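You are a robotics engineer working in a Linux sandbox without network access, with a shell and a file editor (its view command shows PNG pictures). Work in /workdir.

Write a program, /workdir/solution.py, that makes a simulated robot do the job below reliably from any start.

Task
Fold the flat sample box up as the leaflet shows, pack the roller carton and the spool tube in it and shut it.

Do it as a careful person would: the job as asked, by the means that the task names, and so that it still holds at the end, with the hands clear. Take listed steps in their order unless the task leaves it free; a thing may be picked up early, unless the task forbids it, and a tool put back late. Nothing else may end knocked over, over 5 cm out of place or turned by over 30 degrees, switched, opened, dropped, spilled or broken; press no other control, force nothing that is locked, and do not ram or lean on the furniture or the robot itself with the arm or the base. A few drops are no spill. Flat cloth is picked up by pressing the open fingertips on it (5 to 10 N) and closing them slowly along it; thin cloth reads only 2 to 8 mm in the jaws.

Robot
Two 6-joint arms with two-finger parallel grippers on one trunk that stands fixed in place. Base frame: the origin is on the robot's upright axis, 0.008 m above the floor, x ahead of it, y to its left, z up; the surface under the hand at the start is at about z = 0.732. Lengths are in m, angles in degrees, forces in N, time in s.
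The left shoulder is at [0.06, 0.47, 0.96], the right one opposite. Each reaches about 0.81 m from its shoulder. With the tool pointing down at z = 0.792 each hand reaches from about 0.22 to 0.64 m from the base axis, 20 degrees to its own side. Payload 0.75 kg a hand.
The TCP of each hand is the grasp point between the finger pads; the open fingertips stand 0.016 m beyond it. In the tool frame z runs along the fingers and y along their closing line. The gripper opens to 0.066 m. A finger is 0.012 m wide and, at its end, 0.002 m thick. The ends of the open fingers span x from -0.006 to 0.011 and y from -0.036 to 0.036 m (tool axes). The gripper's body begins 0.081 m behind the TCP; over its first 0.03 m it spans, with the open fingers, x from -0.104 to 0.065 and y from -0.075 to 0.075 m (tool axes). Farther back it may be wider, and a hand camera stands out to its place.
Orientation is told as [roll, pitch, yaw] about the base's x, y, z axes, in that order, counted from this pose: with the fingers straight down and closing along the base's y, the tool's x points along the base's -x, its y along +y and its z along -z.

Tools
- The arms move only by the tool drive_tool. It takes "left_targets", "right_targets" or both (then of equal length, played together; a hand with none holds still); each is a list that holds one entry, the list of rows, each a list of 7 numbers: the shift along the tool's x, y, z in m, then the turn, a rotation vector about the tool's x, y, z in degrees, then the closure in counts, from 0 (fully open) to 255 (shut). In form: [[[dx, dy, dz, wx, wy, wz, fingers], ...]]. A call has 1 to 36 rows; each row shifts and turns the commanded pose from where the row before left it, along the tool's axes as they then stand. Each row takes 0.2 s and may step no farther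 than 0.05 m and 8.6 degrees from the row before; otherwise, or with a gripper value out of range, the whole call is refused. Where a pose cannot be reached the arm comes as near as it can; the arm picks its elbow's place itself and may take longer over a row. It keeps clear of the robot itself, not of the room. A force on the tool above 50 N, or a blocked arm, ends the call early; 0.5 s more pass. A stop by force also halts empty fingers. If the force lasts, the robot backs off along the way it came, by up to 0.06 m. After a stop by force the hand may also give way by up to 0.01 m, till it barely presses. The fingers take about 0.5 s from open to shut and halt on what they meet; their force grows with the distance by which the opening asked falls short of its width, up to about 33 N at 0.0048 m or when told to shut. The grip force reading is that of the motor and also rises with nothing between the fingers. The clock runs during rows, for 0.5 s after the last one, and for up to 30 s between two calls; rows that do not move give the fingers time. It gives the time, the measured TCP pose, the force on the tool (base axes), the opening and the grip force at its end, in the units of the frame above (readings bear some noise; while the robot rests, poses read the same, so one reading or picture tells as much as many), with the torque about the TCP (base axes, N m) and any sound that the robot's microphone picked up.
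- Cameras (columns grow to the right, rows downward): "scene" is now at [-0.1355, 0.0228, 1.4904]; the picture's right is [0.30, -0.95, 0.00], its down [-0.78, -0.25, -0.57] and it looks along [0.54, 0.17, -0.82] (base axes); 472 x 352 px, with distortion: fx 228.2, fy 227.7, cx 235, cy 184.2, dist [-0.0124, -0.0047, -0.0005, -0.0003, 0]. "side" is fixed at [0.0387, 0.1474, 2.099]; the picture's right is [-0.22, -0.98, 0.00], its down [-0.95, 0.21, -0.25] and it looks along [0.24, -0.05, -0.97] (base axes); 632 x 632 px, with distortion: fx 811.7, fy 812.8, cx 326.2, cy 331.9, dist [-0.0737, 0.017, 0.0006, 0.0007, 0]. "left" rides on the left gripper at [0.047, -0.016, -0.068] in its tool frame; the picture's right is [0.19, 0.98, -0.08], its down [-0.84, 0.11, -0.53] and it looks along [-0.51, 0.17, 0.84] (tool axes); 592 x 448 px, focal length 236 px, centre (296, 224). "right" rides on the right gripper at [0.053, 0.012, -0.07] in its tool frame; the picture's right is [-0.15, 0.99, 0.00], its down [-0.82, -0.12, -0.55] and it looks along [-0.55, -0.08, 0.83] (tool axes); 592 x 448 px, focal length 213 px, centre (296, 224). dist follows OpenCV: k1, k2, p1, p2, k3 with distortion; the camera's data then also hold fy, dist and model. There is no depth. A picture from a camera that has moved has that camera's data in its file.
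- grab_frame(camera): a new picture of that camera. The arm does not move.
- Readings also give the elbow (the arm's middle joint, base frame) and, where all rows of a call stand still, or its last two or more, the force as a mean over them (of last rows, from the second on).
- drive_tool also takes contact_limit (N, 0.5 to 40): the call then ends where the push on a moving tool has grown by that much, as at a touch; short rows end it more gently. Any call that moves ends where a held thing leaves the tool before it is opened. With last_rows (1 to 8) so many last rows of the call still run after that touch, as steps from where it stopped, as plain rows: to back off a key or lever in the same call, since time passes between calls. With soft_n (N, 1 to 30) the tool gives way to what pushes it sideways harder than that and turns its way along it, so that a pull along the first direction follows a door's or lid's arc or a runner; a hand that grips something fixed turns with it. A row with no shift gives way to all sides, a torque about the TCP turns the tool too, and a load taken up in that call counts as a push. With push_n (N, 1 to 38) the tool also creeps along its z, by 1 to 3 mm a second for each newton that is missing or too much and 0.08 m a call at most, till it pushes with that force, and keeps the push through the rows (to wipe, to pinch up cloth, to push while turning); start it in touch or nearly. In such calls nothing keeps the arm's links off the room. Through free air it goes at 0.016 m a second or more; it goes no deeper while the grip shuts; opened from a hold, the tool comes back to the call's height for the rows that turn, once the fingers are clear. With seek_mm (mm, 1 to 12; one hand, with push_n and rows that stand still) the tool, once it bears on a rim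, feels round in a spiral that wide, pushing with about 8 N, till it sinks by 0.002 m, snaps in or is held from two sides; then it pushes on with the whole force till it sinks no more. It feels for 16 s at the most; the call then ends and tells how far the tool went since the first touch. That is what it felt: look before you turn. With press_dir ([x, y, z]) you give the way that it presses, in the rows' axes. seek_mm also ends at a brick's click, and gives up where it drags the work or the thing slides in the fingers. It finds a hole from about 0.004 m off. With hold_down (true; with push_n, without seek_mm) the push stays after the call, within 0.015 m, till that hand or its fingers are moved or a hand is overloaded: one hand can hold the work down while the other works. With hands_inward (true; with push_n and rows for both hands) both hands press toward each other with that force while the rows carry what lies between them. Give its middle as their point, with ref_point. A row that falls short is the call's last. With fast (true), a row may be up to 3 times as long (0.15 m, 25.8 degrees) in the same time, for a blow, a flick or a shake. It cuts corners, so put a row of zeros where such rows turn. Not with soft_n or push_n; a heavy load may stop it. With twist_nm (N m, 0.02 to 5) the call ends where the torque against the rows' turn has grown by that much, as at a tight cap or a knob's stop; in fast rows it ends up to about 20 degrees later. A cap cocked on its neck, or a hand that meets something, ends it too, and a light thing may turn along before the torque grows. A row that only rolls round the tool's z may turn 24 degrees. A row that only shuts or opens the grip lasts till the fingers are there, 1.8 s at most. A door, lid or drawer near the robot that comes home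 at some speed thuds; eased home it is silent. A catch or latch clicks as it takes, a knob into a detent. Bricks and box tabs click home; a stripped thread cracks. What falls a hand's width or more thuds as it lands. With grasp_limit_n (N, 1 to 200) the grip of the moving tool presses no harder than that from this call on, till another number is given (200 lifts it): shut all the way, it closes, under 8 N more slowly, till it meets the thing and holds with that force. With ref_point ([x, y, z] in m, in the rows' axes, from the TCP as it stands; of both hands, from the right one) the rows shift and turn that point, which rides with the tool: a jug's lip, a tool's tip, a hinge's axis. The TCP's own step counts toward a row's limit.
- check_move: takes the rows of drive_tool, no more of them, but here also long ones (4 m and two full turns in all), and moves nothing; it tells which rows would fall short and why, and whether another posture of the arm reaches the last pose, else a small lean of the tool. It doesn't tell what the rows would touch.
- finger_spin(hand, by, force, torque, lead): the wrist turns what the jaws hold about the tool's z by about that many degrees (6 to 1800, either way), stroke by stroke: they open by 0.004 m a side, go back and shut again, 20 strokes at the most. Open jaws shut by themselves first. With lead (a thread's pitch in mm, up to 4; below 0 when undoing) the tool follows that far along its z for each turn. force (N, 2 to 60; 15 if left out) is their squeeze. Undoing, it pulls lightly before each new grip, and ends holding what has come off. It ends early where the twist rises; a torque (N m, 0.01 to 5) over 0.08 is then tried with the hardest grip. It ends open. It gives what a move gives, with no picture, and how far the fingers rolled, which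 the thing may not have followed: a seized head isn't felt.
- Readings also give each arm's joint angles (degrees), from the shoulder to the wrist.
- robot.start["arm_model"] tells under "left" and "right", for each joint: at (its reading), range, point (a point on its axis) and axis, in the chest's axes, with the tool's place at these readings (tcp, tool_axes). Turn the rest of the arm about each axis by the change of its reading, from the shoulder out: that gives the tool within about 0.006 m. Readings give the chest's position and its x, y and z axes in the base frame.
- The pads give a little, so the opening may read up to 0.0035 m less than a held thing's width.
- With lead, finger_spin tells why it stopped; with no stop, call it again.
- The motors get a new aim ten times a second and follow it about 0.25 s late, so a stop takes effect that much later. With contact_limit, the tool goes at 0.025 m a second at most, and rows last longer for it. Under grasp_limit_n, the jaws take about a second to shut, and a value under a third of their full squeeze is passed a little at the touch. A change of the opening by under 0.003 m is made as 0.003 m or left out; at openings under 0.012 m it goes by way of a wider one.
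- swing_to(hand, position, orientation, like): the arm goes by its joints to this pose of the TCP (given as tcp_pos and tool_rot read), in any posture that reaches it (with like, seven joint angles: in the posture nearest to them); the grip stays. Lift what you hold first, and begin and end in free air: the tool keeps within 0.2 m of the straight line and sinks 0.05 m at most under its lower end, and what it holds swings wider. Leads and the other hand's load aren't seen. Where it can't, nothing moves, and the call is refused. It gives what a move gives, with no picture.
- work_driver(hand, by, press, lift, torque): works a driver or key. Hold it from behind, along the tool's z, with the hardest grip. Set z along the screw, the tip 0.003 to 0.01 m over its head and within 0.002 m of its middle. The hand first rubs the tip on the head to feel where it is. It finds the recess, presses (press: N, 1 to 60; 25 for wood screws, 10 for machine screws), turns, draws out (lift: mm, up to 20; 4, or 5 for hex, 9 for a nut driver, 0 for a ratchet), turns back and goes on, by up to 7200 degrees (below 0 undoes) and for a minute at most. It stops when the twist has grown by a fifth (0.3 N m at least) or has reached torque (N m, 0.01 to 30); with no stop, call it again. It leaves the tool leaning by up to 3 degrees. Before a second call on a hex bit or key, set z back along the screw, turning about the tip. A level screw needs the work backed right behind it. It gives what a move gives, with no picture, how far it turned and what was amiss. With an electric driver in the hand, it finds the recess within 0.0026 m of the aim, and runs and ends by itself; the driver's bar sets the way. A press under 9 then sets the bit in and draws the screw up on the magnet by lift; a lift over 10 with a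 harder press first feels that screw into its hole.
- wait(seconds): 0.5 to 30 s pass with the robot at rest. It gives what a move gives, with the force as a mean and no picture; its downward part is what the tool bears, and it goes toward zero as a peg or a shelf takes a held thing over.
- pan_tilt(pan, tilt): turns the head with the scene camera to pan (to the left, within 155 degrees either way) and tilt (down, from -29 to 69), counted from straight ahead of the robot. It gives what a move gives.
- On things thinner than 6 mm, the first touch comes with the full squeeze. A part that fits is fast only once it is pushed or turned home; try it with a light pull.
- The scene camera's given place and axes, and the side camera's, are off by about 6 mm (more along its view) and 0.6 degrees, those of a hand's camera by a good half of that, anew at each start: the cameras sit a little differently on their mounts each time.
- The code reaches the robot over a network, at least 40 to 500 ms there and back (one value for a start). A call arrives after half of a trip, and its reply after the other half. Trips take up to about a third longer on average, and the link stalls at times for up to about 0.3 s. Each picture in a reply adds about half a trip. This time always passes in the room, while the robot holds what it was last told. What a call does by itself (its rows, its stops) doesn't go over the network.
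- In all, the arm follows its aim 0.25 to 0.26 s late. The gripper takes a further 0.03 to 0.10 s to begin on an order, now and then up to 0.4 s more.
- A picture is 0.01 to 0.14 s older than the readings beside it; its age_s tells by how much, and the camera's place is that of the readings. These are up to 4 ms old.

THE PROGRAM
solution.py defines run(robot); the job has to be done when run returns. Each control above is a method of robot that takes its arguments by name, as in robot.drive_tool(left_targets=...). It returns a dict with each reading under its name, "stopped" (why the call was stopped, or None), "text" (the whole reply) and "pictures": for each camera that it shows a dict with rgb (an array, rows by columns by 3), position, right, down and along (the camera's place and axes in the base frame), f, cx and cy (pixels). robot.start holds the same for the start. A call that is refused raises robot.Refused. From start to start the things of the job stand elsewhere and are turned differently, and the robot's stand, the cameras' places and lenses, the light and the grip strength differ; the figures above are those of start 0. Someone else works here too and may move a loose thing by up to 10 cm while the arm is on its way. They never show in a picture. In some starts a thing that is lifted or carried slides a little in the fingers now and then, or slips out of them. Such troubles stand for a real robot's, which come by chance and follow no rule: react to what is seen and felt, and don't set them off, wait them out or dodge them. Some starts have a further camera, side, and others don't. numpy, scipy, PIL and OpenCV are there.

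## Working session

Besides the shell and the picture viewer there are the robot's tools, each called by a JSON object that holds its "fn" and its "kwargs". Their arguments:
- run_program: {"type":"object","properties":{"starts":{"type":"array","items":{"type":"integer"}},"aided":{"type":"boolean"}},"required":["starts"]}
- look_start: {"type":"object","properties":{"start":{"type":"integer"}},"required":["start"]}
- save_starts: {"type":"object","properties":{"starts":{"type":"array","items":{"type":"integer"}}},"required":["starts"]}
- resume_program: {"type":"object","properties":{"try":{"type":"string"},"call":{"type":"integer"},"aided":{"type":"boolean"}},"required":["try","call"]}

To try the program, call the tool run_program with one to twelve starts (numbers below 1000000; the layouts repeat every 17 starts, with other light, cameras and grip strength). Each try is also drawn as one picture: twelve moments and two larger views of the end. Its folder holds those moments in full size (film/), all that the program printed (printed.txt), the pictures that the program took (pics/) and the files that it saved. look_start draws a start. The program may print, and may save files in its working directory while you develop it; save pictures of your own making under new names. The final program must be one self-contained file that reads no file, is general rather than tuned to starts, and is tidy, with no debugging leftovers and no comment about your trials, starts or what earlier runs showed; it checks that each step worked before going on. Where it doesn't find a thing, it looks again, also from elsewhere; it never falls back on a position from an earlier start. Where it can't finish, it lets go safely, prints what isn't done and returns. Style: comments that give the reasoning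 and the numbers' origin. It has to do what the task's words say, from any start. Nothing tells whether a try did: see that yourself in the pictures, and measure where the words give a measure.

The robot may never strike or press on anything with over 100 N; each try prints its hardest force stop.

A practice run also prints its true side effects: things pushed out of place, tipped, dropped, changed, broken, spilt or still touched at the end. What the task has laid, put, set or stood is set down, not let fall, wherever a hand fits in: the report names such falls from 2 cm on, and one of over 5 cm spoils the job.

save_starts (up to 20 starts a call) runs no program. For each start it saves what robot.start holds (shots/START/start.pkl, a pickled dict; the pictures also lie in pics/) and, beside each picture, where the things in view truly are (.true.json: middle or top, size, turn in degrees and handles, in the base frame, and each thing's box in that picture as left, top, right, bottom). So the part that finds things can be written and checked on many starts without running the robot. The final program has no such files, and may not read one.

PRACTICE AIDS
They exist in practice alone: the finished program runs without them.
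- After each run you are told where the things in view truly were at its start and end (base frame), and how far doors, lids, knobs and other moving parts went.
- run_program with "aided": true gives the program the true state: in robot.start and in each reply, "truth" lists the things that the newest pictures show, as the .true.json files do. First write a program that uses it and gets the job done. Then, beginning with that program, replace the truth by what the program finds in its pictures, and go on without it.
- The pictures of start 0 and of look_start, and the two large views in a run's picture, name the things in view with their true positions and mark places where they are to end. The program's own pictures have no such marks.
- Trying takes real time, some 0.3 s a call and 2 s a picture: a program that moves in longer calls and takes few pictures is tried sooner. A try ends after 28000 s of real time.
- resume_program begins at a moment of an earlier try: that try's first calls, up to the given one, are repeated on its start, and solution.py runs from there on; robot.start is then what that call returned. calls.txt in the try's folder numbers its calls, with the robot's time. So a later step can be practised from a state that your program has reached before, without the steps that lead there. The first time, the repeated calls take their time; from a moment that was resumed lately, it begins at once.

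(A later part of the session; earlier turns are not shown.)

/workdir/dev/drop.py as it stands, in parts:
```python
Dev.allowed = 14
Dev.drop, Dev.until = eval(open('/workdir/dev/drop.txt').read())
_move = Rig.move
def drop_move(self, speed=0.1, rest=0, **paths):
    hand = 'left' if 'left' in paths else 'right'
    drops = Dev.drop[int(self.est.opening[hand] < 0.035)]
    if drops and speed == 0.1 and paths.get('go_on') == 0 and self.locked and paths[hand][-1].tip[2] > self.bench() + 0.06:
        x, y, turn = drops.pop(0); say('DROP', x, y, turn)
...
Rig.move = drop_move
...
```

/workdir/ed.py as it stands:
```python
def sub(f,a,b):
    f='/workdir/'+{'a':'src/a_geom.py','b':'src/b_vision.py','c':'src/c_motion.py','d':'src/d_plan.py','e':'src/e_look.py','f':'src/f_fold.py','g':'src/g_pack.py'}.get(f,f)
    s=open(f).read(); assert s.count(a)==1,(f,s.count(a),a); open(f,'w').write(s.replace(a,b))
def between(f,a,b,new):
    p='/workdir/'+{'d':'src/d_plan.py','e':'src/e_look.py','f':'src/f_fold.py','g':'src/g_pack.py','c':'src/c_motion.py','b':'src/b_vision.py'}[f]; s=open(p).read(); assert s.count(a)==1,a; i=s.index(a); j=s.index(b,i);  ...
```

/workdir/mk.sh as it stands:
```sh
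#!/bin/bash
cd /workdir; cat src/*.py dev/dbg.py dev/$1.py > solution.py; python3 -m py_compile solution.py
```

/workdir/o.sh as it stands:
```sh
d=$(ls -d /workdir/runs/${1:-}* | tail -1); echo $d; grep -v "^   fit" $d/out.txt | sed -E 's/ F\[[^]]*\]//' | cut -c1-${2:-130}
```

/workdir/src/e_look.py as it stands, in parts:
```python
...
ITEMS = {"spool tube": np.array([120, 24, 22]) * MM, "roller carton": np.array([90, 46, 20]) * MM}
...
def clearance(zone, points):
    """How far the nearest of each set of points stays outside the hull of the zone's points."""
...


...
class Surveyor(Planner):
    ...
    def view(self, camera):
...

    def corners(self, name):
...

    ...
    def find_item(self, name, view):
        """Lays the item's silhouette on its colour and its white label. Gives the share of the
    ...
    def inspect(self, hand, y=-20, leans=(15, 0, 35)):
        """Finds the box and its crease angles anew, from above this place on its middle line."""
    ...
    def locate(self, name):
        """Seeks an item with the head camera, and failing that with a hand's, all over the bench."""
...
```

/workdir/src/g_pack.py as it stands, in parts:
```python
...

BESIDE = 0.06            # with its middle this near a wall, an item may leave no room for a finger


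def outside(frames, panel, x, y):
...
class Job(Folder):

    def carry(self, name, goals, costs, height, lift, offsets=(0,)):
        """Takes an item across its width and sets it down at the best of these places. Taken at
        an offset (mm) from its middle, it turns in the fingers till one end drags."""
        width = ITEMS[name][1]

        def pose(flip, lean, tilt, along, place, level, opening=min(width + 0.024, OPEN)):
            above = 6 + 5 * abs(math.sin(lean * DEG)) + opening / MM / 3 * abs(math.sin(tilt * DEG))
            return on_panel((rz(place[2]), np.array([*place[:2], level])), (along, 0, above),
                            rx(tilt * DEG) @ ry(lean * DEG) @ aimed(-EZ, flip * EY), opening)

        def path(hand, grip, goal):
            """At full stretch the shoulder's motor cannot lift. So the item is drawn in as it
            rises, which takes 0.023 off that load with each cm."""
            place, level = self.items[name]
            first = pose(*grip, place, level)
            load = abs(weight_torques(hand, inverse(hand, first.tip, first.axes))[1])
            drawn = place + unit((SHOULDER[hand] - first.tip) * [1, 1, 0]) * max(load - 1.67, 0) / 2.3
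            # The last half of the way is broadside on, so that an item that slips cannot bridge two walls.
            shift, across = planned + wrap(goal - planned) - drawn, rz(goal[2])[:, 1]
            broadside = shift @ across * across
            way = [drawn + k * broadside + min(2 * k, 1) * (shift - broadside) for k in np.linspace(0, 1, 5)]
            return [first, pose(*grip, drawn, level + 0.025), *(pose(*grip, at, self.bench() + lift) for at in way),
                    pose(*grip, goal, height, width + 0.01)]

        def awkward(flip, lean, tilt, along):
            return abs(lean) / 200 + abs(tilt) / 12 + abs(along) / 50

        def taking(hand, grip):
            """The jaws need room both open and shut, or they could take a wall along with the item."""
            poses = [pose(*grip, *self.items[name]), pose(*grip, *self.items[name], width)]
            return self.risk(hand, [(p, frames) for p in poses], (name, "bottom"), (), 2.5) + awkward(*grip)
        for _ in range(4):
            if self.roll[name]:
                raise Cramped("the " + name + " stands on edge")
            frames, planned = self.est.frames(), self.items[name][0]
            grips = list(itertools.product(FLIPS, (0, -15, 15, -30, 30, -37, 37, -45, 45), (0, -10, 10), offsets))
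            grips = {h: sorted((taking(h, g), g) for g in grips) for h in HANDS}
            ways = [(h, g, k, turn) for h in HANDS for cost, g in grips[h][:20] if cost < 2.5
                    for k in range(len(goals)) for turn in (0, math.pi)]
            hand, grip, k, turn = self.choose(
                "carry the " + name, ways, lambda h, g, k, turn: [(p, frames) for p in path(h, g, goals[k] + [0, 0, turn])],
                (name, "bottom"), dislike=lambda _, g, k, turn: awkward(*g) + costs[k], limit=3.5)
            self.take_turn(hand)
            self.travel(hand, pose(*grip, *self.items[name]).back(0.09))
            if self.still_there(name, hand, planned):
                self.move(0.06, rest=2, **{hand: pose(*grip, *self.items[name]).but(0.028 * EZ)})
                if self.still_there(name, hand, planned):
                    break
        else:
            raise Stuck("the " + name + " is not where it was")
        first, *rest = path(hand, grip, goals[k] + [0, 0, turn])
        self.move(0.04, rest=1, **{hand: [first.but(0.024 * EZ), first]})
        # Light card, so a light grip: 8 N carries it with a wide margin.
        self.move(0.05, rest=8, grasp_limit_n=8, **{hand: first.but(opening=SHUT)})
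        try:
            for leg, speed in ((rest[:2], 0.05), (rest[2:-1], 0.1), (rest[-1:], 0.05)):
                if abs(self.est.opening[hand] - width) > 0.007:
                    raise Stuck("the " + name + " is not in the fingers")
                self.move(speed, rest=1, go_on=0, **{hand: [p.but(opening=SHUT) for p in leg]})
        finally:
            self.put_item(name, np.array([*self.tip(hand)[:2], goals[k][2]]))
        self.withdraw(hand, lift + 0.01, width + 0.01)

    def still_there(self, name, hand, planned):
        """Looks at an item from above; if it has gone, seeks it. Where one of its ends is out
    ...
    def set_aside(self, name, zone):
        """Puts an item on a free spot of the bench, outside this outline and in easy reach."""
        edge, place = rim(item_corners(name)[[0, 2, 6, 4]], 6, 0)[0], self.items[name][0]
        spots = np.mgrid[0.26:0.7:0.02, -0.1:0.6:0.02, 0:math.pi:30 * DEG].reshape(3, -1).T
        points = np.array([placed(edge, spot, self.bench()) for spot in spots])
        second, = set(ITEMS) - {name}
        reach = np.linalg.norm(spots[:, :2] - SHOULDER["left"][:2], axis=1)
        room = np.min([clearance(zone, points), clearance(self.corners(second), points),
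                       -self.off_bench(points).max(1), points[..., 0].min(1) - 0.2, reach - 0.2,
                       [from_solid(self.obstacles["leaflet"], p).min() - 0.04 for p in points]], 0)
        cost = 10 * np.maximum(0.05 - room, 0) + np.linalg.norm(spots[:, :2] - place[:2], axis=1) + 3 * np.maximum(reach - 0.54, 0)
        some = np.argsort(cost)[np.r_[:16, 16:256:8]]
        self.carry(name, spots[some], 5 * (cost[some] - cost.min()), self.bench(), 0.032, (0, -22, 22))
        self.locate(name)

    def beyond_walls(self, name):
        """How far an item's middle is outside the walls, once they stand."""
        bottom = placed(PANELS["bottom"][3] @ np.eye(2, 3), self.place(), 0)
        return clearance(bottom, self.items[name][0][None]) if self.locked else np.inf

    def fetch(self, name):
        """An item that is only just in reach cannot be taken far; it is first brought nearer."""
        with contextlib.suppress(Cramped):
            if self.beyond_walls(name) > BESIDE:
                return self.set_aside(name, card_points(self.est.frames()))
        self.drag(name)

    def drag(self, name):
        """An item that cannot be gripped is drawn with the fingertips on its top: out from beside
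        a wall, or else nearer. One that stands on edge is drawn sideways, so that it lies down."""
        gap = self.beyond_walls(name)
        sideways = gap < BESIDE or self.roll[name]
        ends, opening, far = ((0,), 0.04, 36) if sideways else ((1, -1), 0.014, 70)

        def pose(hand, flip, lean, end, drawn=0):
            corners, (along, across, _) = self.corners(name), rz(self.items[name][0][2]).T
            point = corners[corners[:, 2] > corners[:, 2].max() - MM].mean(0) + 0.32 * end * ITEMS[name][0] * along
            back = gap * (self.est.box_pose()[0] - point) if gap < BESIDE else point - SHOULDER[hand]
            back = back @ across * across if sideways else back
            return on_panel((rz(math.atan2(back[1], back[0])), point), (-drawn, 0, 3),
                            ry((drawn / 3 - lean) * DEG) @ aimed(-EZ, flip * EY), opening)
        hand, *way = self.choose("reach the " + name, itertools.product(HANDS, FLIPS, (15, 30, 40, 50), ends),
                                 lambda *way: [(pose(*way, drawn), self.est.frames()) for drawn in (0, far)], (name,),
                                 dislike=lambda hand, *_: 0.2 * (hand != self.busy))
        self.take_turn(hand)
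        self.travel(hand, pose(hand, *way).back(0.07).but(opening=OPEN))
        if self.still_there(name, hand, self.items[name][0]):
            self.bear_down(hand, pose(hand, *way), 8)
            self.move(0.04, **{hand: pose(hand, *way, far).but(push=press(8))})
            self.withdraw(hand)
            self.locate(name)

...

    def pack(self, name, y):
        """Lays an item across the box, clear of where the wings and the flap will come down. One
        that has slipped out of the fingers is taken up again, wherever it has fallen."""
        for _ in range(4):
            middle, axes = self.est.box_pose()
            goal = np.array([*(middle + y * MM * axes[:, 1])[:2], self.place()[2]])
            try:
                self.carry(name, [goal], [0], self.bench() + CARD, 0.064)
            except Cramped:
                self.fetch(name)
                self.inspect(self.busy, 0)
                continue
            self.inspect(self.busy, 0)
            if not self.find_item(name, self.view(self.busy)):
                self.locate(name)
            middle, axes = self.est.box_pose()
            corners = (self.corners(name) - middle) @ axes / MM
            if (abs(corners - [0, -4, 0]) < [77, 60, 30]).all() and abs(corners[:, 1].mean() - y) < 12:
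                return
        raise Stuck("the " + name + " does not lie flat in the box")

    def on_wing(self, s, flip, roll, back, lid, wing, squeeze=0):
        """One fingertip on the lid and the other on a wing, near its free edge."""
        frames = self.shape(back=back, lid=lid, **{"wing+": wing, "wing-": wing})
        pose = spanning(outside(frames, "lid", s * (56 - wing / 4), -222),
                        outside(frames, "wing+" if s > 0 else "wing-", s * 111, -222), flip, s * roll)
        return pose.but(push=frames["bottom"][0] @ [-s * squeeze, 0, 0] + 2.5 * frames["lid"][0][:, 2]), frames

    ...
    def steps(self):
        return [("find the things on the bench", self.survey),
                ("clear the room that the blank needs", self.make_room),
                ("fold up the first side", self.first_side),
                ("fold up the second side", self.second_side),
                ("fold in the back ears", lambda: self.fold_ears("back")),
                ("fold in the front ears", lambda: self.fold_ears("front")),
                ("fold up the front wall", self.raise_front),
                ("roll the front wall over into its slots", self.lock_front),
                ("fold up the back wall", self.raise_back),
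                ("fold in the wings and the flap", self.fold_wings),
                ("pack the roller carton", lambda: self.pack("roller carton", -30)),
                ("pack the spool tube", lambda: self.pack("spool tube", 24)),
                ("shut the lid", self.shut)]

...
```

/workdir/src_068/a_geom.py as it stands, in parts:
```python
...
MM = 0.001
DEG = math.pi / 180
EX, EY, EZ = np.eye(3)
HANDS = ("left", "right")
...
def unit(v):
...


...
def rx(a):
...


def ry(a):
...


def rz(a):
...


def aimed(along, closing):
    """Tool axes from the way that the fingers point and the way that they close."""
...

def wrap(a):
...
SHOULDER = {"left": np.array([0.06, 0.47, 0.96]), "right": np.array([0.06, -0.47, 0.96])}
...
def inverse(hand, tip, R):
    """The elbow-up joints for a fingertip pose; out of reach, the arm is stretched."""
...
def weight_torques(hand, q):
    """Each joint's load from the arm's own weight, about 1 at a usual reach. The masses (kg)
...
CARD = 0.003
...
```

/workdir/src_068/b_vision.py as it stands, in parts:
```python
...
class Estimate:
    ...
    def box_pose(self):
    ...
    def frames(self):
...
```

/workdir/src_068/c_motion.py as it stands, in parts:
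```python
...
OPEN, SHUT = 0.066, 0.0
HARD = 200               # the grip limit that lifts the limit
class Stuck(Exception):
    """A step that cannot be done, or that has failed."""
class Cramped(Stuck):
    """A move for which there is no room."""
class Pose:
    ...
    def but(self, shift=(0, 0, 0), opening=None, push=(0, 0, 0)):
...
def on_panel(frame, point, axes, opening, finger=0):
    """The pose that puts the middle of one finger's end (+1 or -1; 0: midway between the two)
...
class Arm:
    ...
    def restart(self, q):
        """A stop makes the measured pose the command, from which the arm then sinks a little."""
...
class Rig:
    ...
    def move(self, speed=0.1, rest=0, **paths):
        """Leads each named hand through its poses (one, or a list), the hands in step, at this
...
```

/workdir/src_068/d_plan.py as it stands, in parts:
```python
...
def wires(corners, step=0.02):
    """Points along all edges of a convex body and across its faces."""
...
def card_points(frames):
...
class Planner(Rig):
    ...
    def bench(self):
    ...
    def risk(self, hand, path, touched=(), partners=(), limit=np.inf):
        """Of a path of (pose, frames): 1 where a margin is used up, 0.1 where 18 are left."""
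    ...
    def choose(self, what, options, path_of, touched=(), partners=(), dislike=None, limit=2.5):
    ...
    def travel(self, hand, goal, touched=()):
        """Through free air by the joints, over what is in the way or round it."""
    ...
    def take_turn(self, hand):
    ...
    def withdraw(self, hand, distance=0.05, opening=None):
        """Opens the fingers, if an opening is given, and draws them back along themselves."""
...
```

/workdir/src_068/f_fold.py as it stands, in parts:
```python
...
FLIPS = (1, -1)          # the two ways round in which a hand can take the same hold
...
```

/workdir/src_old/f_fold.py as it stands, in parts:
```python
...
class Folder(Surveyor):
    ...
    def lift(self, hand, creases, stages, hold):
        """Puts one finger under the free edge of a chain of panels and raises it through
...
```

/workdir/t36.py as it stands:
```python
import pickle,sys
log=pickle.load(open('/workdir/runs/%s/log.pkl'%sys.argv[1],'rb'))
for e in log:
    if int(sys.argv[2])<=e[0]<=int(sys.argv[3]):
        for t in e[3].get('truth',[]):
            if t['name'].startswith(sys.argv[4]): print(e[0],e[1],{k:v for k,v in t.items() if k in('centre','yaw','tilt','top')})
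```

{"fn": "resume_program", "kwargs": {"try": "067_start67", "call": 382, "aided": true}}

```text
start 67: the program ran to its end; ended at 1887 s after 393 calls; force stops 0; side effects: sample carton was dropped, not set down; roller carton was let fall 6 cm into its place; picture: runs/071_start67/film.png
truly, at the start (base frame, m): flat sample box middle [0.368, -0.004, 0.751], turned -162.0 degrees; roller carton middle [0.425, 0.213, 0.76], turned 137.0 degrees; flat sample box inside top [0.368, -0.005, 0.753], turned -162.0 degrees; spool tube middle [0.297, 0.218, 0.761], turned -178.0 degrees; flat sample box back wall middle [0.398, -0.097, 0.751], turned to -0.0 degrees (shut 90.0, open 0.0); flat sample box right side middle [0.262, -0.038, 0.751], turned to 0.0 degrees (shut 90.0, open 0.0); flat sample box right back ear middle [0.292, -0.131, 0.751], turned to 0.0 degrees (shut 90.0, open 0.0); flat sample box front wall middle [0.337, 0.09, 0.751], turned to -0.0 degrees (shut 90.0, open 0.0); flat sample box left side middle [0.473, 0.03, 0.751], turned to 0.0 degrees (shut 90.0, open 0.0); flat sample box left back ear middle [0.503, -0.063, 0.751], turned to 0.0 degrees (shut 90.0, open 0.0); flat sample box right front ear middle [0.232, 0.058, 0.751], turned to -0.0 degrees (shut 90.0, open 0.0); flat sample box lid middle [0.426, -0.186, 0.751], turned to 0.0 degrees (shut 90.0, open 0.0); flat sample box wall top middle [0.329, 0.116, 0.751], turned to -0.0 degrees (shut 90.0, open 0.0); flat sample box right lid wing middle [0.332, -0.219, 0.751], turned to 0.0 degrees (shut 90.0, open 0.0); flat sample box inner wall middle [0.321, 0.142, 0.751], turned to 0.0 degrees (shut 90.0, open 0.0); flat sample box left front ear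 middle [0.442, 0.125, 0.751], turned to -0.0 degrees (shut 90.0, open 0.0)
truly, at the end (base frame, m): flat sample box middle [0.348, -0.227, 0.751], turned 169.0 degrees; roller carton middle [0.355, -0.189, 0.763], turned 167.0 degrees; flat sample box inside top [0.347, -0.229, 0.753], turned 169.0 degrees; spool tube middle [0.318, 0.307, 0.761], turned -148.0 degrees; flat sample box right lid wing middle [0.231, -0.364, 0.84], turned to 72.3 degrees (shut 90.0, open 0.0); flat sample box lid flap middle [0.305, -0.442, 0.888], turned to 49.8 degrees (shut 90.0, open 0.0); flat sample box lid middle [0.316, -0.39, 0.825], turned to 2.6 degrees (shut 90.0, open 0.0); flat sample box right back ear middle [0.275, -0.287, 0.776], turned to 85.6 degrees (shut 90.0, open 0.0); flat sample box right side middle [0.263, -0.21, 0.776], turned to 89.8 degrees (shut 90.0, open 0.0); flat sample box back wall middle [0.33, -0.319, 0.766], turned to 37.2 degrees (shut 90.0, open 0.0); flat sample box left lid wing middle [0.403, -0.398, 0.84], turned to 72.5 degrees (shut 90.0, open 0.0); flat sample box wall top middle [0.361, -0.158, 0.799], turned to 94.4 degrees (shut 90.0, open 0.0); flat sample box left back ear middle [0.392, -0.31, 0.775], turned to 86.0 degrees (shut 90.0, open 0.0); flat sample box inner wall middle [0.361, -0.161, 0.775], turned to 84.8 degrees (shut 90.0, open 0.0); flat sample box front wall middle [0.362, -0.154, 0.776], turned to 89.4 degrees (shut 90.0, open 0.0); flat sample box left side middle [0.432, -0.244, 0.776], turned to 90.1 degrees (shut 90.0, open 0.0)
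truly, parts that move: flat sample box back wall turns from 90 (shut) to 0 (open) degrees: -0 at the start, -0 to 42.5 on the way, 37.2 at the end; flat sample box right side turns from 90 (shut) to 0 (open) degrees: 0 at the start, 0 to 89.8 on the way, 89.8 at the end; flat sample box right back ear turns from 90 (shut) to 0 (open) degrees: 0 at the start, 0 to 86.1 on the way, 85.6 at the end; flat sample box front wall turns from 90 (shut) to 0 (open) degrees: -0 at the start, -0 to 89.4 on the way, 89.4 at the end; flat sample box left side turns from 90 (shut) to 0 (open) degrees: 0 at the start, 0 to 90.2 on the way, 90.1 at the end; flat sample box left back ear turns from 90 (shut) to 0 (open) degrees: 0 at the start, 0 to 86.5 on the way, 86 at the end; flat sample box right front ear turns from 90 (shut) to 0 (open) degrees: -0 at the start, -0 to 89.6 on the way, 89.6 at the end; flat sample box lid turns from 90 (shut) to 0 (open) degrees: 0 at the start, 0 to 3.7 on the way, 2.6 at the end
FAILED 10
```

```bash
cd /workdir && ./o.sh "" 110 | grep -v "^[0-9]* [ds][rw] .* w[0-9.]* *$"
```

```text
/workdir/runs/071_start67
restored 382 10 0.0004
STEP 10 pack the roller carton
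  plan carry the roller carton left (1, -15, 0, 0) 0 0 | card=14 0s
383 dr t909 L b[71.0 328.9 89.8] e[0.1 -1.7 -4.4] w65.0 box [385 3 751] -4 t0 back=42 be+=86 be-=86 flap=50 fr
  item 384 rolle left 1.00 [1.8 -5.0] -0 roll 0(0) 0.93 0.00 0.65 0.65 0.93 0.00 0.65 0.64
  item 386 rolle left 1.00 [1.8 -5.0] -0 roll 0(0) 0.91 0.00 0.58 0.55 0.91 0.00 0.59 0.58
DROP 0 100 0
MISHAP 392 the held thing left the tool (test) @ pack>carry>drop_move
  plan reach the roller carton left -1 15 0 |  0s
  item 400 rolle left 1.00 [1.1 -4.9] -1 roll 0(0) 0.91 0.00 0.62 0.63 0.91 0.00 0.63 0.59
  item 405 rolle scene 1.03 [-0.4 -6.7] -6 roll 0(0) 0.93
  plan reach the roller carton left 1 15 0 |  0s
  item 410 rolle left 1.00 [0.8 -3.6] -2 roll 0(0) 0.90 0.49 0.69 0.69
  item 415 rolle scene 1.07 [0.8 -5.6] -3 roll 0(0) 0.97
  plan reach the roller carton left 1 15 0 |  0s
  item 420 rolle left 1.00 [0.9 -3.3] -0 roll 0(0) 0.91 0.51 0.71 0.71
  item 425 rolle scene 1.10 [0.4 -6.5] -4 roll 0(0) 0.97
  plan carry the roller carton left (-1, 15, -10, 0) 0 0 | reach=2 card=-2 0s
  item 430 rolle left 1.02 [1.8 -5.0] 1 roll 0(0) 0.93 0.00 0.56 0.67 0.93 0.00 0.66 0.67 0.00 0.00 0.00 0.00
  item 432 rolle left 1.00 [1.0 -4.3] -0 roll 0(0) 0.92 0.00 0.47 0.62 0.92 0.00 0.60 0.61 0.00 0.00 0.00 0.00
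DROP 0 47 0
437 dr t1041 L b[-3.1 47.5 74.5] e[-3.1 0.5 0.1] w59.4 box [385 0 751] -4 t0  
MISHAP 438 the held thing left the tool (test) @ pack>carry>drop_move
  plan carry the roller carton left (-1, -15, 0, 0) 0 0 | card=11 0s
  item 446 rolle left 0.99 [-0.2 -6.8] -0 roll 0(180) 0.96 0.87 0.74 0.74
  plan carry the roller carton right (-1, 0, 0, 0) 0 0 | card=13 0s
  item 449 rolle right 1.00 [-0.5 -5.1] 0 roll 0(180) 1.00 0.84 0.86 0.85 0.00 0.00 0.00 0.00
450 dr t1089 R b[0.5 10.1 38.3] e[0.6 0.4 2.8] w66.0  fe+=90 
  item 451 rolle right 1.00 [-1.0 -4.8] 0 roll 0(180) 1.00 0.79 0.78 0.78 0.00 0.00 0.00 0.00
DROP 0 40 0
MISHAP 457 the held thing left the tool (test) @ pack>carry>drop_move
  plan reach the roller carton right 1 15 0 |  0s
  item 465 rolle right 0.99 [0.7 -3.5] -0 roll 0(180) 0.97 0.82 0.75 0.76
466 dr t1126 R b[-0.2 40.1 23.3] e[-0.0 -0.2 -2.1] w40.3  fe-=90 
467 dr t1128 R b[-1.5 4.5 21.1] e[-1.0 0.1 -3.6] w40.3 box [380 -34 751] -5 t0  
  item 470 rolle scene 1.07 [5.8 -8.2] 3 roll 0(180) 1.03
  plan reach the roller carton right 1 15 0 |  0s
  item 476 rolle right 0.99 [0.0 -3.5] -0 roll 0(180) 0.98 0.82 0.75 0.76
478 dr t1157 R b[-2.8 3.6 21.3] e[-1.7 -0.7 -3.4] w40.3 box [375 -68 751] -4 t0  
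  item 481 rolle scene 1.01 [5.7 -9.1] 5 roll 0(180) 1.01
  plan reach the roller carton right 1 15 0 |  0s
  item 487 rolle right 0.99 [-1.8 -3.1] -1 roll 0(180) 0.98 0.83 0.76 0.76
489 dr t1183 R b[-2.8 2.8 21.3] e[-0.6 -0.8 -3.3] w40.3 box [372 -100 751] -1 t0  
  item 492 rolle scene 0.99 [1.5 -5.7] 2 roll 0(180) 0.99
  plan reach the roller carton right 1 15 0 |  0s
  item 498 rolle right 0.99 [-0.8 -2.8] -0 roll 0(180) 0.99 0.82 0.76 0.76
500 dr t1208 R b[-2.3 5.1 21.2] e[-1.2 0.6 -3.4] w40.3 box [368 -131 751] -5 t0  
  item 503 rolle scene 0.99 [2.6 -1.8] 5 roll 0(180) 0.97
MISHAP 506 the roller carton does not lie flat in the box @ pack
  plan reach the roller carton right 1 15 0 |  0s
  item 515 rolle right 1.00 [-1.9 -2.5] -0 roll 0(180) 0.99 0.81 0.76 0.75
517 dr t1247 R b[-2.8 4.0 20.8] e[-1.4 -0.2 -3.8] w39.9 box [367 -137 751] -5 t0  
  item 520 rolle scene 1.01 [4.3 -2.7] 3 roll 0(180) 0.99
  plan reach the roller carton right 1 15 0 |  0s
  item 526 rolle right 0.99 [-1.7 -2.5] -1 roll 0(180) 0.98 0.80 0.76 0.76
528 dr t1272 R b[-3.3 2.5 21.2] e[-2.3 0.5 -3.5] w39.9 box [363 -154 751] -7 t0  
  item 531 rolle scene 1.03 [1.8 -5.9] 3 roll 0(180) 0.95
  plan reach the roller carton right 1 15 0 |  0s
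  item 537 rolle right 1.00 [-1.7 -2.6] -1 roll 0(180) 0.99 0.82 0.76 0.76
539 dr t1298 R b[-3.0 3.3 21.3] e[-1.9 0.7 -3.4] w39.9 box [358 -173 751] -6 t0  
  item 542 rolle scene 1.08 [1.5 -6.7] 2 roll 0(180) 1.04
  plan reach the roller carton right 1 15 0 |  0s
  item 548 rolle right 0.99 [-1.5 -2.3] -1 roll 0(180) 0.98 0.82 0.75 0.76
550 dr t1330 R b[-2.7 -0.1 20.2] e[-1.2 -2.5 -4.5] w40.6 box [357 -177 751] -6 t0  
  item 553 rolle scene 1.06 [1.8 -9.5] 2 roll 0(180) 1.00
MISHAP 556 the roller carton does not lie flat in the box @ pack
  plan carry the roller carton right (1, 0, 10, 0) 0 3.142 | card=-0 0s
  item 565 rolle right 1.01 [-1.7 -3.5] 0 roll 0(180) 1.01 0.84 0.85 0.85
  item 567 rolle right 1.00 [-2.0 -3.2] 0 roll 0(180) 1.00 0.81 0.88 0.88
568 dr t1375 R b[6.7 55.0 38.8] e[3.1 20.9 27.4] w66.0 box [361 -167 776] -6 t20 inner=84 top=95 
MISHAP 569 the roller carton is not in the fingers @ pack>carry
570 dr t1384 R b[8.4 59.2 40.7] e[1.4 0.5 33.2] w54.8 box [363 -168 773] -6 t17  {'stopped': "stopped in row 3
571 dr t1386 R b[4.6 42.8 110.5] e[-0.4 1.3 2.2] w65.3 box [364 -162 752] -6 t0 back=36 
  plan reach the roller carton right 1 15 0 |  0s
  item 578 rolle right 0.98 [-1.6 -1.3] -1 roll 0(180) 0.97 0.83 0.75 0.75
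580 dr t1402 R b[-2.2 5.4 21.7] e[-0.8 -3.1 -3.0] w39.9 box [359 -181 751] -8 t0  
  item 583 rolle scene 1.03 [3.5 -5.5] 3 roll 0(180) 1.03
  plan reach the roller carton right 1 15 0 |  0s
  item 590 rolle right 0.99 [-2.2 -2.1] -0 roll 0(180) 0.97 0.84 0.75 0.75
592 dr t1430 R b[-1.2 5.5 22.1] e[-0.2 -3.6 -2.6] w40.6 box [357 -190 751] -8 t0  
  item 595 rolle scene 1.03 [1.4 -2.7] 3 roll 0(180) 1.01
  plan reach the roller carton right 1 15 0 |  0s
  item 601 rolle right 0.99 [-1.3 -2.8] -0 roll 0(180) 0.97 0.83 0.75 0.76
603 dr t1463 R b[-3.2 4.8 21.4] e[-2.9 -2.4 -3.2] w40.6 box [352 -214 751] -9 t0  
  item 606 rolle scene 1.00 [-17.5 -22.7] -79 roll 0(180) 0.87
  plan carry the roller carton right (-1, 0, 0, 0) 0 3.142 |  0s
  item 612 rolle right 1.00 [-2.8 -3.7] -1 roll 0(180) 0.99 0.84 0.79 0.78
  plan reach the roller carton right 1 15 0 |  0s
  item 614 rolle right 0.98 [-3.1 -1.6] -1 roll 0(180) 0.98 0.84 0.75 0.76
616 dr t1498 R b[-3.0 3.7 23.4] e[-1.5 -2.8 -1.3] w40.6 box [351 -217 751] -10 t0  
  item 619 rolle scene 1.07 [2.8 -7.9] 4 roll 0(180) 1.05
MISHAP 622 the roller carton does not lie flat in the box @ pack
  plan reach the roller carton right 1 15 0 |  0s
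  item 631 rolle right 0.99 [-2.2 -2.1] -0 roll 0(180) 0.98 0.83 0.75 0.76
633 dr t1543 R b[-2.2 1.7 22.3] e[-1.5 -4.3 -2.4] w40.6 box [350 -220 751] -10 t0  
  item 636 rolle scene 1.07 [3.8 -4.9] 4 roll 0(180) 1.03
  plan reach the roller carton right 1 15 0 |  0s
  item 642 rolle right 1.00 [-1.4 -1.8] -1 roll 0(180) 0.99 0.83 0.75 0.76
  item 647 rolle scene 1.08 [3.3 -12.0] 4 roll 0(180) 1.02
  plan reach the roller carton right 1 15 0 |  0s
  item 653 rolle right 0.99 [-1.8 -2.2] 1 roll 0(180) 0.98 0.82 0.75 0.76
  item 658 rolle scene 1.06 [2.3 -9.2] 5 roll 0(180) 1.04
  plan reach the roller carton right 1 15 0 |  0s
  item 664 rolle right 1.00 [-2.1 -1.9] -0 roll 0(180) 0.98 0.83 0.76 0.76
666 dr t1640 R b[-0.8 1.6 23.2] e[-0.4 -3.6 -1.5] w40.6 box [348 -225 751] -11 t0  
  item 669 rolle scene 1.08 [-0.1 -5.2] 5 roll 0(180) 1.08 1.08
MISHAP 672 the roller carton does not lie flat in the box @ pack
  plan reach the roller carton right 1 15 0 |  0s
  item 681 rolle right 1.00 [-1.7 -2.1] -0 roll 0(180) 0.98 0.83 0.76 0.76
  item 686 rolle scene 1.08 [-0.7 -3.9] 6 roll 0(180) 1.06
  plan reach the roller carton right 1 15 0 |  0s
  item 692 rolle right 1.00 [-1.3 -1.9] -0 roll 0(180) 0.98 0.82 0.75 0.76
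  item 697 rolle scene 1.08 [-0.7 -2.9] 5 roll 0(180) 1.04
  plan reach the roller carton right 1 15 0 |  0s
  item 703 rolle right 0.99 [-2.4 -1.9] -1 roll 0(180) 0.98 0.81 0.76 0.76
  item 708 rolle scene 1.01 [-0.3 -4.8] 2 roll 0(180) 1.01 0.91
  plan reach the roller carton right 1 15 0 |  0s
  item 714 rolle right 0.99 [-2.8 -2.0] -0 roll 0(180) 0.98 0.82 0.77 0.76
  item 719 rolle scene 1.03 [1.5 -3.1] 4 roll 0(180) 1.03
MISHAP 722 the roller carton does not lie flat in the box @ pack
  plan reach the roller carton right 1 15 0 |  0s
  item 731 rolle right 1.00 [-3.4 -1.7] -0 roll 0(180) 0.98 0.83 0.77 0.77
  item 736 rolle scene 1.06 [-0.6 -3.1] 5 roll 0(180) 1.06
  plan reach the roller carton right 1 15 0 |  0s
  item 742 rolle right 0.98 [-2.7 -1.9] -1 roll 0(180) 0.98 0.82 0.76 0.76
  item 747 rolle scene 1.05 [0.8 -3.5] 5 roll 0(180) 1.05 1.05
  plan reach the roller carton right 1 15 0 |  0s
  item 753 rolle right 1.00 [-3.0 -2.5] -0 roll 0(180) 0.99 0.84 0.78 0.77
  item 758 rolle scene 1.06 [-0.0 -3.2] 5 roll 0(180) 1.06
  plan reach the roller carton right 1 15 0 |  0s
  item 764 rolle right 1.00 [-2.1 -2.6] -0 roll 0(180) 0.99 0.82 0.76 0.76
  item 769 rolle scene 1.04 [-0.1 -3.8] 6 roll 0(180) 1.04 1.04
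MISHAP 772 the roller carton does not lie flat in the box @ pack
FAILED the roller carton does not lie flat in the box
```

```bash
cd /workdir && python3 t36.py 071_start67 399 426 roller | awk '{print $1,$2,$4,$5,$6}' | uniq -f2; grep -E "^(40[0-4]|41[1-3]|42[1-3]) " runs/071_start67/out.txt | cut -c1-120
```

```text
399 drive_tool [0.39, 0.104, 0.76],
402 drive_tool [0.389, 0.112, 0.76],
412 drive_tool [0.389, 0.114, 0.76],
422 drive_tool [0.39, 0.12, 0.76],
401 dr t956 L b[-1.1 104.9 18.4] e[0.2 2.2 -2.3] F[-0.1 0.2 2.1] w39.9   
402 dr t958 L b[-2.9 141.0 18.6] e[-1.7 2.3 -2.7] F[-1.4 0.9 -0.2] w39.9   
403 dr t961 L b[-2.1 141.6 70.6] e[-0.9 0.2 -0.7] F[0.2 -0.4 -2.4] w39.9   
404 dr t964 L b[-141.3 449.2 227.3] e[0.4 -0.7 -0.8] F[2.3 0.0 0.8] w66.0   
411 dr t979 L b[-3.9 106.6 20.0] e[-0.9 1.5 -2.4] F[-0.0 0.5 4.3] w39.9   
412 dr t981 L b[-7.9 143.1 17.5] e[-2.4 2.1 -4.2] F[-2.7 2.8 0.7] w39.9   
413 dr t984 L b[-6.8 143.8 70.2] e[-1.1 0.3 -1.4] F[0.8 0.2 -1.3] w39.9   
421 dr t1002 L b[-3.3 108.8 20.0] e[-0.3 1.5 -2.4] F[-0.4 0.8 4.4] w39.9   
422 dr t1004 L b[-11.0 144.0 16.2] e[-4.6 1.0 -5.5] F[-2.0 1.8 1.5] w39.9   
423 dr t1007 L b[-8.6 145.4 70.3] e[-2.0 -0.2 -1.3] F[0.2 -0.4 -2.5] w39.9   
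```

```bash
cd /workdir && cat > e1.py <<'EOF'
from ed import *
between('g','    def drag(self, name):','    def make_room','''    def drag(self, name):
        """An item that cannot be gripped is drawn with one fingertip on its top: out from beside
        a wall, or else nearer. The jaws open meanwhile, so that the other finger keeps the wall
        from coming along. An item on edge is drawn sideways, which lays it down."""
        gap = self.beyond_walls(name)
        sideways = gap < BESIDE or self.roll[name]

        def pose(hand, flip, lean, end, drawn=0):
            corners, (along, across, _) = self.corners(name), rz(self.items[name][0][2]).T
            point = corners[corners[:, 2] > corners[:, 2].max() - MM].mean(0) + 0.32 * end * ITEMS[name][0] * along
            back = gap * (self.est.box_pose()[0] - point) if gap < BESIDE else point - SHOULDER[hand]
            back = back @ across * across if sideways else back
            return on_panel((rz(math.atan2(back[1], back[0])), point), (-drawn, 0, 2),
                            ry(-lean * DEG) @ aimed(-EZ, flip * EX), (13 + drawn) * MM, -flip)
        hand, *way = self.choose(
            "reach the " + name, itertools.product(HANDS, FLIPS, (22, 30, 40, 50), (0,) if sideways else (1, -1)),
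            lambda *way: [(pose(*way, drawn), self.est.frames()) for drawn in (0, 50)], (name,),
            dislike=lambda hand, flip, lean, end: 0.2 * (hand != self.busy) + lean / 100)
        self.take_turn(hand)
        self.travel(hand, pose(hand, *way).back(0.07).but(opening=OPEN))
        if self.still_there(name, hand, self.items[name][0]):
            first = pose(hand, *way)
            self.move(0.05, grasp_limit_n=HARD, **{hand: [first.back(0.04), first]})
            self.move(0.03, push_n=5, press_dir=(-first.axes[2]).tolist(), **{hand: [first] * 6 + [pose(hand, *way, 50)]})
            self.arms[hand].restart(self.est.joints[hand])        # the push has moved the command
            self.withdraw(hand)
            self.locate(name)

''')
EOF
python3 e1.py; echo "[[(0, 100, 0), (0, 40, 0), (0, 58, 0)], [(0, 60, 0), (0, 52, 0), (0, 82, 0), (0, 71, 0)]], 13" > dev/drop.txt; sed -i 's/Dev.allowed = 14/Dev.allowed = 8/' dev/drop.py; sed -i 's/(10,)/(6,)/' dev/drop.py; ./mk.sh drop
```

```text
(no output)
```

{"fn": "resume_program", "kwargs": {"try": "067_start67", "call": 382, "aided": true}}

```text
start 67: the program ran to its end; ended at 1380 s after 180 calls; force stops 0; side effects: sample tube is still touched; sample carton is still touched; picture: runs/072_start67/film.png
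truly, at the start (base frame, m): flat sample box middle [0.368, -0.004, 0.751], turned -162.0 degrees; roller carton middle [0.425, 0.213, 0.76], turned 137.0 degrees; flat sample box inside top [0.368, -0.005, 0.753], turned -162.0 degrees; spool tube middle [0.297, 0.218, 0.761], turned -178.0 degrees; flat sample box back wall middle [0.398, -0.097, 0.751], turned to -0.0 degrees (shut 90.0, open 0.0); flat sample box right side middle [0.262, -0.038, 0.751], turned to 0.0 degrees (shut 90.0, open 0.0); flat sample box right back ear middle [0.292, -0.131, 0.751], turned to 0.0 degrees (shut 90.0, open 0.0); flat sample box front wall middle [0.337, 0.09, 0.751], turned to -0.0 degrees (shut 90.0, open 0.0); flat sample box left side middle [0.473, 0.03, 0.751], turned to 0.0 degrees (shut 90.0, open 0.0); flat sample box left back ear middle [0.503, -0.063, 0.751], turned to 0.0 degrees (shut 90.0, open 0.0); flat sample box right front ear middle [0.232, 0.058, 0.751], turned to -0.0 degrees (shut 90.0, open 0.0); flat sample box lid middle [0.426, -0.186, 0.751], turned to 0.0 degrees (shut 90.0, open 0.0); flat sample box wall top middle [0.329, 0.116, 0.751], turned to -0.0 degrees (shut 90.0, open 0.0); flat sample box right lid wing middle [0.332, -0.219, 0.751], turned to 0.0 degrees (shut 90.0, open 0.0); flat sample box inner wall middle [0.321, 0.142, 0.751], turned to 0.0 degrees (shut 90.0, open 0.0); flat sample box left front ear middle [0.442, 0.125, 0.751], turned to -0.0 degrees (shut 90.0, open 0.0)
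truly, at the end (base frame, m): flat sample box middle [0.401, -0.01, 0.751], turned 175.0 degrees; roller carton middle [0.401, -0.042, 0.763], turned -7.0 degrees; flat sample box inside top [0.401, -0.011, 0.753], turned 175.0 degrees; spool tube middle [0.401, -0.008, 0.765], turned 173.0 degrees; flat sample box inner wall middle [0.407, 0.057, 0.776], turned to 89.1 degrees (shut 90.0, open 0.0); flat sample box wall top middle [0.407, 0.061, 0.8], turned to 90.1 degrees (shut 90.0, open 0.0); flat sample box front wall middle [0.408, 0.064, 0.776], turned to 89.4 degrees (shut 90.0, open 0.0); flat sample box right side middle [0.315, -0.002, 0.776], turned to 89.7 degrees (shut 90.0, open 0.0); flat sample box right back ear middle [0.335, -0.077, 0.776], turned to 85.7 degrees (shut 90.0, open 0.0); flat sample box back wall middle [0.392, -0.102, 0.767], turned to 39.6 degrees (shut 90.0, open 0.0); flat sample box left side middle [0.487, -0.018, 0.776], turned to 90.1 degrees (shut 90.0, open 0.0); flat sample box left back ear middle [0.454, -0.087, 0.775], turned to 86.2 degrees (shut 90.0, open 0.0); flat sample box left front ear middle [0.464, 0.056, 0.775], turned to 89.6 degrees (shut 90.0, open 0.0); flat sample box lid middle [0.386, -0.171, 0.829], turned to 3.0 degrees (shut 90.0, open 0.0); flat sample box right lid wing middle [0.3, -0.154, 0.844], turned to 72.3 degrees (shut 90.0, open 0.0); flat sample box left lid wing middle [0.474, -0.169, 0.844], turned to 72.5 degrees (shut 90.0, open 0.0)
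truly, parts that move: flat sample box back wall turns from 90 (shut) to 0 (open) degrees: -0 at the start, -0 to 42.5 on the way, 39.6 at the end; flat sample box right side turns from 90 (shut) to 0 (open) degrees: 0 at the start, 0 to 89.8 on the way, 89.7 at the end; flat sample box right back ear turns from 90 (shut) to 0 (open) degrees: 0 at the start, 0 to 86.1 on the way, 85.7 at the end; flat sample box front wall turns from 90 (shut) to 0 (open) degrees: -0 at the start, -0 to 89.4 on the way, 89.4 at the end; flat sample box left side turns from 90 (shut) to 0 (open) degrees: 0 at the start, 0 to 90.2 on the way, 90.1 at the end; flat sample box left back ear turns from 90 (shut) to 0 (open) degrees: 0 at the start, 0 to 86.5 on the way, 86.2 at the end; flat sample box right front ear turns from 90 (shut) to 0 (open) degrees: -0 at the start, -0 to -0 on the way, -0 at the end; flat sample box lid turns from 90 (shut) to 0 (open) degrees: 0 at the start, 0 to 3.7 on the way, 3 at the end
EXC
```

```bash
cd /workdir && cat > it.py <<'EOF'
import pickle,sys,glob,numpy as np,re
d=sorted(glob.glob('/workdir/runs/'+(sys.argv[1] if len(sys.argv)>1 else '')+'*'))[-1]; print(d)
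log=pickle.load(open(d+'/log.pkl','rb')); ev={}; T={}; last={}
for e in log:
    for t in e[3].get('truth',[]):
        if 'centre' in t: T[t['name']]=t
    b=T.get('flat sample box')
    for n in ('roller carton','spool tube'):
        if b and n in T:
            a=np.radians(b['yaw']-180); R=np.array([[np.cos(a),-np.sin(a),0],[np.sin(a),np.cos(a),0],[0,0,1]])
            p=(np.array(T[n]['centre'])-b['centre'])@R*1000
            ev.setdefault(e[0],{})[n[:5]]='(%d %d %d y%d t%d)'%(*p,(T[n]['yaw']-b['yaw']+90)%180-90,T[n]['tilt'])
out=[]
for l in open(d+'/out.txt'):
    w=l.split()
    if w[0]=='item': out.append('%s:%s %s %s;'%(w[1],w[3][0]+('' if w[4]!='False' else ' NONE'),re.search(r'roll (-?\d+)',l)[1],ev[int(w[1])].get(w[2]) if last!=(last:=ev[int(w[1])].get(w[2])) else ''))
    elif w[0]=='plan' and w[1] in('carry','reach'): out.append('[%s %s]'%(w[1],w[5][0]))
    elif w[0] in('DROP','MISHAP','FAILED','DONE','STEP','EXC','REFUSED') and '(test)' not in l: out.append('\n'+l.strip()[:150])
print(' '.join(out))
EOF
python3 it.py
```

```text
/workdir/runs/072_start67Traceback (most recent call last):
  File "/workdir/it.py", line 16, in <module>
    if w[0]=='item': out.append('%s:%s %s %s;'%(w[1],w[3][0]+('' if w[4]!='False' else ' NONE'),re.search(r'roll (-?\d+)',l)[1],ev[int(w[1])].get(w[2]) if last!=(last:=ev[int(w[1])].get(w[2])) else ''))
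       ~^^^
IndexError: list index out of range
```

```bash
cd /workdir && sed -i 's/w=l.split()/w=l.split() or [""]/' it.py; python3 it.py
```

```text
/workdir/runs/072_start67

STEP 10 pack the roller carton [carry l] 384:l 0 (89 330 9 y5 t0); 386:l 0 ; 
DROP 0 100 0 [reach l] 400:l 0 (-3 101 9 y-1 t0); 406:s 0 (-5 145 9 y-7 t0); [carry l] 411:l 0 ; 413:l 0 ; 
DROP 0 40 0 [reach r] 428:r 0 (-3 41 12 y0 t0); 434:s 0 (-2 6 12 y0 t0); [carry r] 440:r 0 ; 442:r 0 ; 
DROP 0 58 0 [carry r] 456:r 0 (-3 8 12 y-2 t180); [carry r] 458:r 0 ; 460:r 0 ; 471:r 0 (-1 -28 12 y0 t180); 
STEP 11 pack the spool tube [carry l] 475:l 0 (-78 326 10 y35 t0); 477:l 0 ; 
DROP 0 60 0 [reach r] 492:r 0 (4 49 14 y-1 t90); 498:s 0 (-2 -4 14 y0 t90); [carry r] 504:r 0 ; 506:r 0 ; 
MISHAP 508 the spool tube is not in the fingers @ pack>carry [carry l] 518:l 0 (-1 -2 14 y0 t90); 520:l 0 ; 
MISHAP 522 the spool tube is not in the fingers @ pack>carry [carry r] 532:r 0 (-1 0 14 y-2 t90); 534:r 0 ; 
MISHAP 536 the spool tube is not in the fingers @ pack>carry [carry r] 545:r 0 (-1 0 14 y-1 t90); 547:r 0 ; 
MISHAP 549 the spool tube is not in the fingers @ pack>carry [carry r] 558:r 0 (0 1 14 y-2 t90); 560:r 0 ; 
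MISHAP 562 the spool tube is not in the fingers @ pack>carry 
EXC ^^^^^^^^^
```

```bash
cd /workdir && cat > e1.py <<'EOF'
from ed import *
between('g','    def carry(self, name','        self.move(0.04, rest=1, **{hand: [first.but','''    def carry(self, name, goals, costs, height, lift, offsets=(0,)):
        """Takes an item across its width and sets it down at the best of these places. Taken at
        an offset (mm) from its middle, it turns in the fingers till one end drags."""
        width = ITEMS[name][1]

        def pose(flip, lean, tilt, along, spare, place, level, opening=None):
            opening = opening or min(width + spare * MM, OPEN)
            above = 6 + 5 * abs(math.sin(lean * DEG)) + opening / MM / 3 * abs(math.sin(tilt * DEG))
            return on_panel((rz(place[2]), np.array([*place[:2], level])), (along, 0, above),
                            rx(tilt * DEG) @ ry(lean * DEG) @ aimed(-EZ, flip * EY), opening)

        def path(hand, grip, goal):
            """At full stretch the shoulder's motor cannot lift. So the item is drawn in as it
            rises, which takes 0.023 off that load with each cm."""
            place, level = self.items[name]
            first = pose(*grip, place, level)
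            load = abs(weight_torques(hand, inverse(hand, first.tip, first.axes))[1])
            drawn = place + unit((SHOULDER[hand] - first.tip) * [1, 1, 0]) * max(load - 1.67, 0) / 2.3
            # The last half of the way is broadside on, so that an item that falls cannot bridge two walls.
            shift, across = planned + wrap(goal - planned) - drawn, rz(goal[2])[:, 1]
            broadside = shift @ across * across
            way = [drawn + k * broadside + min(2 * k, 1) * (shift - broadside) for k in np.linspace(0, 1, 5)]
            return [first, pose(*grip, drawn, level + 0.025), *(pose(*grip, at, self.bench() + lift) for at in way),
                    pose(*grip, goal, height, width + 0.01)]

        def awkward(flip, lean, tilt, along, spare):
            return abs(lean) / 200 + abs(tilt) / 12 + abs(along) / 50 + (24 - spare) / 20

        def taking(hand, grip):
            """The jaws need room both open and shut, or they could take a neighbour with the item."""
            wide, narrow = (pose(*grip, *self.items[name], opening) for opening in (None, width))
            span = wide.tip + np.outer(np.linspace(-0.5, 0.5, 9), (wide.opening + 0.008) * wide.axes[:, 1])
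            return (self.risk(hand, [(wide, frames), (narrow, frames)], (name, "bottom"), (), 2.5) + awkward(*grip)
                    + math.exp(-clearance(self.corners(other_item(name)), span) / (2 * MM)))
        for _ in range(4):
            if self.roll[name]:
                raise Cramped("the " + name + " stands on edge")
            frames, planned = self.est.frames(), self.items[name][0]
            grips = list(itertools.product(FLIPS, (0, -15, 15, -30, 30, -37, 37, -45, 45), (0, -10, 10), offsets, (24, 13)))
            grips = {h: sorted((taking(h, g), g) for g in grips) for h in HANDS}
            ways = [(h, g, k, turn) for h in HANDS for cost, g in grips[h][:30] if cost < 2.5
                    for k in range(len(goals)) for turn in (0, math.pi)]
            hand, grip, k, turn = self.choose(
                "carry the " + name, ways, lambda h, g, k, turn: [(p, frames) for p in path(h, g, goals[k] + [0, 0, turn])],
                (name, "bottom"), dislike=lambda _, g, k, turn: awkward(*g) + costs[k], limit=3.5)
            self.take_turn(hand)
            self.travel(hand, pose(*grip, *self.items[name], OPEN).back(0.09))
            if self.still_there(name, hand, planned):
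                self.move(0.06, rest=2, **{hand: [pose(*grip, *self.items[name]).but(up * EZ) for up in (0.05, 0.028)]})
                if self.still_there(name, hand, planned):
                    break
        else:
            raise Stuck("the " + name + " is not where it was")
        first, *rest = path(hand, grip, goals[k] + [0, 0, turn])
''')
sub('g','''        second, = set(ITEMS) - {name}
''','')
sub('g','self.corners(second)','self.corners(other_item(name))')
sub('g','''        self.carry(name, spots[some], 5 * (cost[some] - cost.min()), self.bench(), 0.032, (0, -22, 22))
''','''        lift = OVER_WALLS if self.locked and clearance(zone, self.corners(name)) < 0 else 0.032
        self.carry(name, spots[some], 5 * (cost[some] - cost.min()), self.bench(), lift, (0, -22, 22))
''')
between('g','    def beyond_walls','        hand, *way = self.choose(\n            "reach the','''    def fetch(self, name):
        """An item that is only just in reach cannot be taken far; it is first brought nearer."""
        try:
            self.set_aside(name, card_points(self.est.frames()))
        except Cramped:
            self.drag(name)

    def beside(self, name):
        """How far to the left of an item's middle the nearest wall or other item stands."""
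        place, level = self.items[name]
        points = np.r_[card_points(self.est.frames()), wires(self.corners(other_item(name)))]
        x, y, z = ((points - [*place[:2], level]) @ rz(place[2])).T
        return min(y[(abs(x) < 0.03) & (abs(z - 0.035) < 0.02)], key=abs, default=np.inf)

    def drag(self, name):
        """An item that cannot be gripped is drawn with one fingertip on its top: out from beside
        a wall, or else nearer. The jaws open meanwhile, so that the other finger keeps the wall
        from coming along. An item on edge is drawn sideways, which lays it down."""
        length, width, _ = ITEMS[name]
        neighbour = self.beside(name)
        hemmed = abs(neighbour) < width / 2 + 0.03           # the room that an open finger needs
        sideways, far = hemmed or self.roll[name], 13 + 0.6 * width / MM if hemmed else 50

        def pose(hand, flip, lean, end, drawn=0):
            corners, (along, across, _) = self.corners(name), rz(self.items[name][0][2]).T
            point = corners[corners[:, 2] > corners[:, 2].max() - MM].mean(0) + 0.32 * end * length * along
            back = neighbour * across if hemmed else point - SHOULDER[hand]
            back = back @ across * across if sideways else back
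            return on_panel((rz(math.atan2(back[1], back[0])), point), (-drawn, 0, 2),
                            ry(-lean * DEG) @ aimed(-EZ, flip * EX), (13 + drawn) * MM, -flip)
''')
sub('g','for drawn in (0, 50)]','for drawn in (0, far)]')
sub('g','[pose(hand, *way, 50)]','[pose(hand, *way, far)]')
between('g','    def pack(self, name, y):','    def on_wing','''    def pack(self, name, y, leeway):
        """Lays an item across the box at y (mm), clear of where the wings and the flap will come
        down. One that has slipped out of the fingers is taken up again, wherever it has fallen."""
        for rounds_left in (3, 2, 1, 0):
            middle, axes = self.est.box_pose()
            goal, laid = np.array([*(middle + y * MM * axes[:, 1])[:2], self.place()[2]]), True
            try:
                self.carry(name, [goal], [0], self.bench() + CARD, OVER_WALLS)
            except Cramped:
                laid = False
                self.fetch(name)
            self.inspect(self.busy, 0)
            if not self.find_item(name, self.view(self.busy)):
                self.locate(name)
            middle, axes = self.est.box_pose()
            corners = (self.corners(name) - middle) @ axes / MM
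            inside = (abs(corners - [0, -4, 0]) < [77, 60, 30]).all() and abs(corners[:, 1].mean() - y) < leeway
            if inside and (laid or not rounds_left):
                return
        raise Stuck("the " + name + " does not lie flat in the box")

''')
sub('g','self.pack("roller carton", -30)','self.pack("roller carton", -30, 10)')
sub('g','self.pack("spool tube", 24)','self.pack("spool tube", 24, 25)')
sub('g','''BESIDE = 0.06            # with its middle this near a wall, an item may leave no room for a finger

''','''OVER_WALLS = 0.064       # the lift that clears the 51 mm walls, with the loaded arm's sag


def other_item(name):
    return next(item for item in ITEMS if item != name)

''')
EOF
python3 e1.py; echo "[[], [(0, 60, 0), (0, 52, 0), (0, 82, 0), (0, 71, 0), (0, 30, 0)]], 13" > dev/drop.txt; ./mk.sh drop
```

```text
(no output)
```

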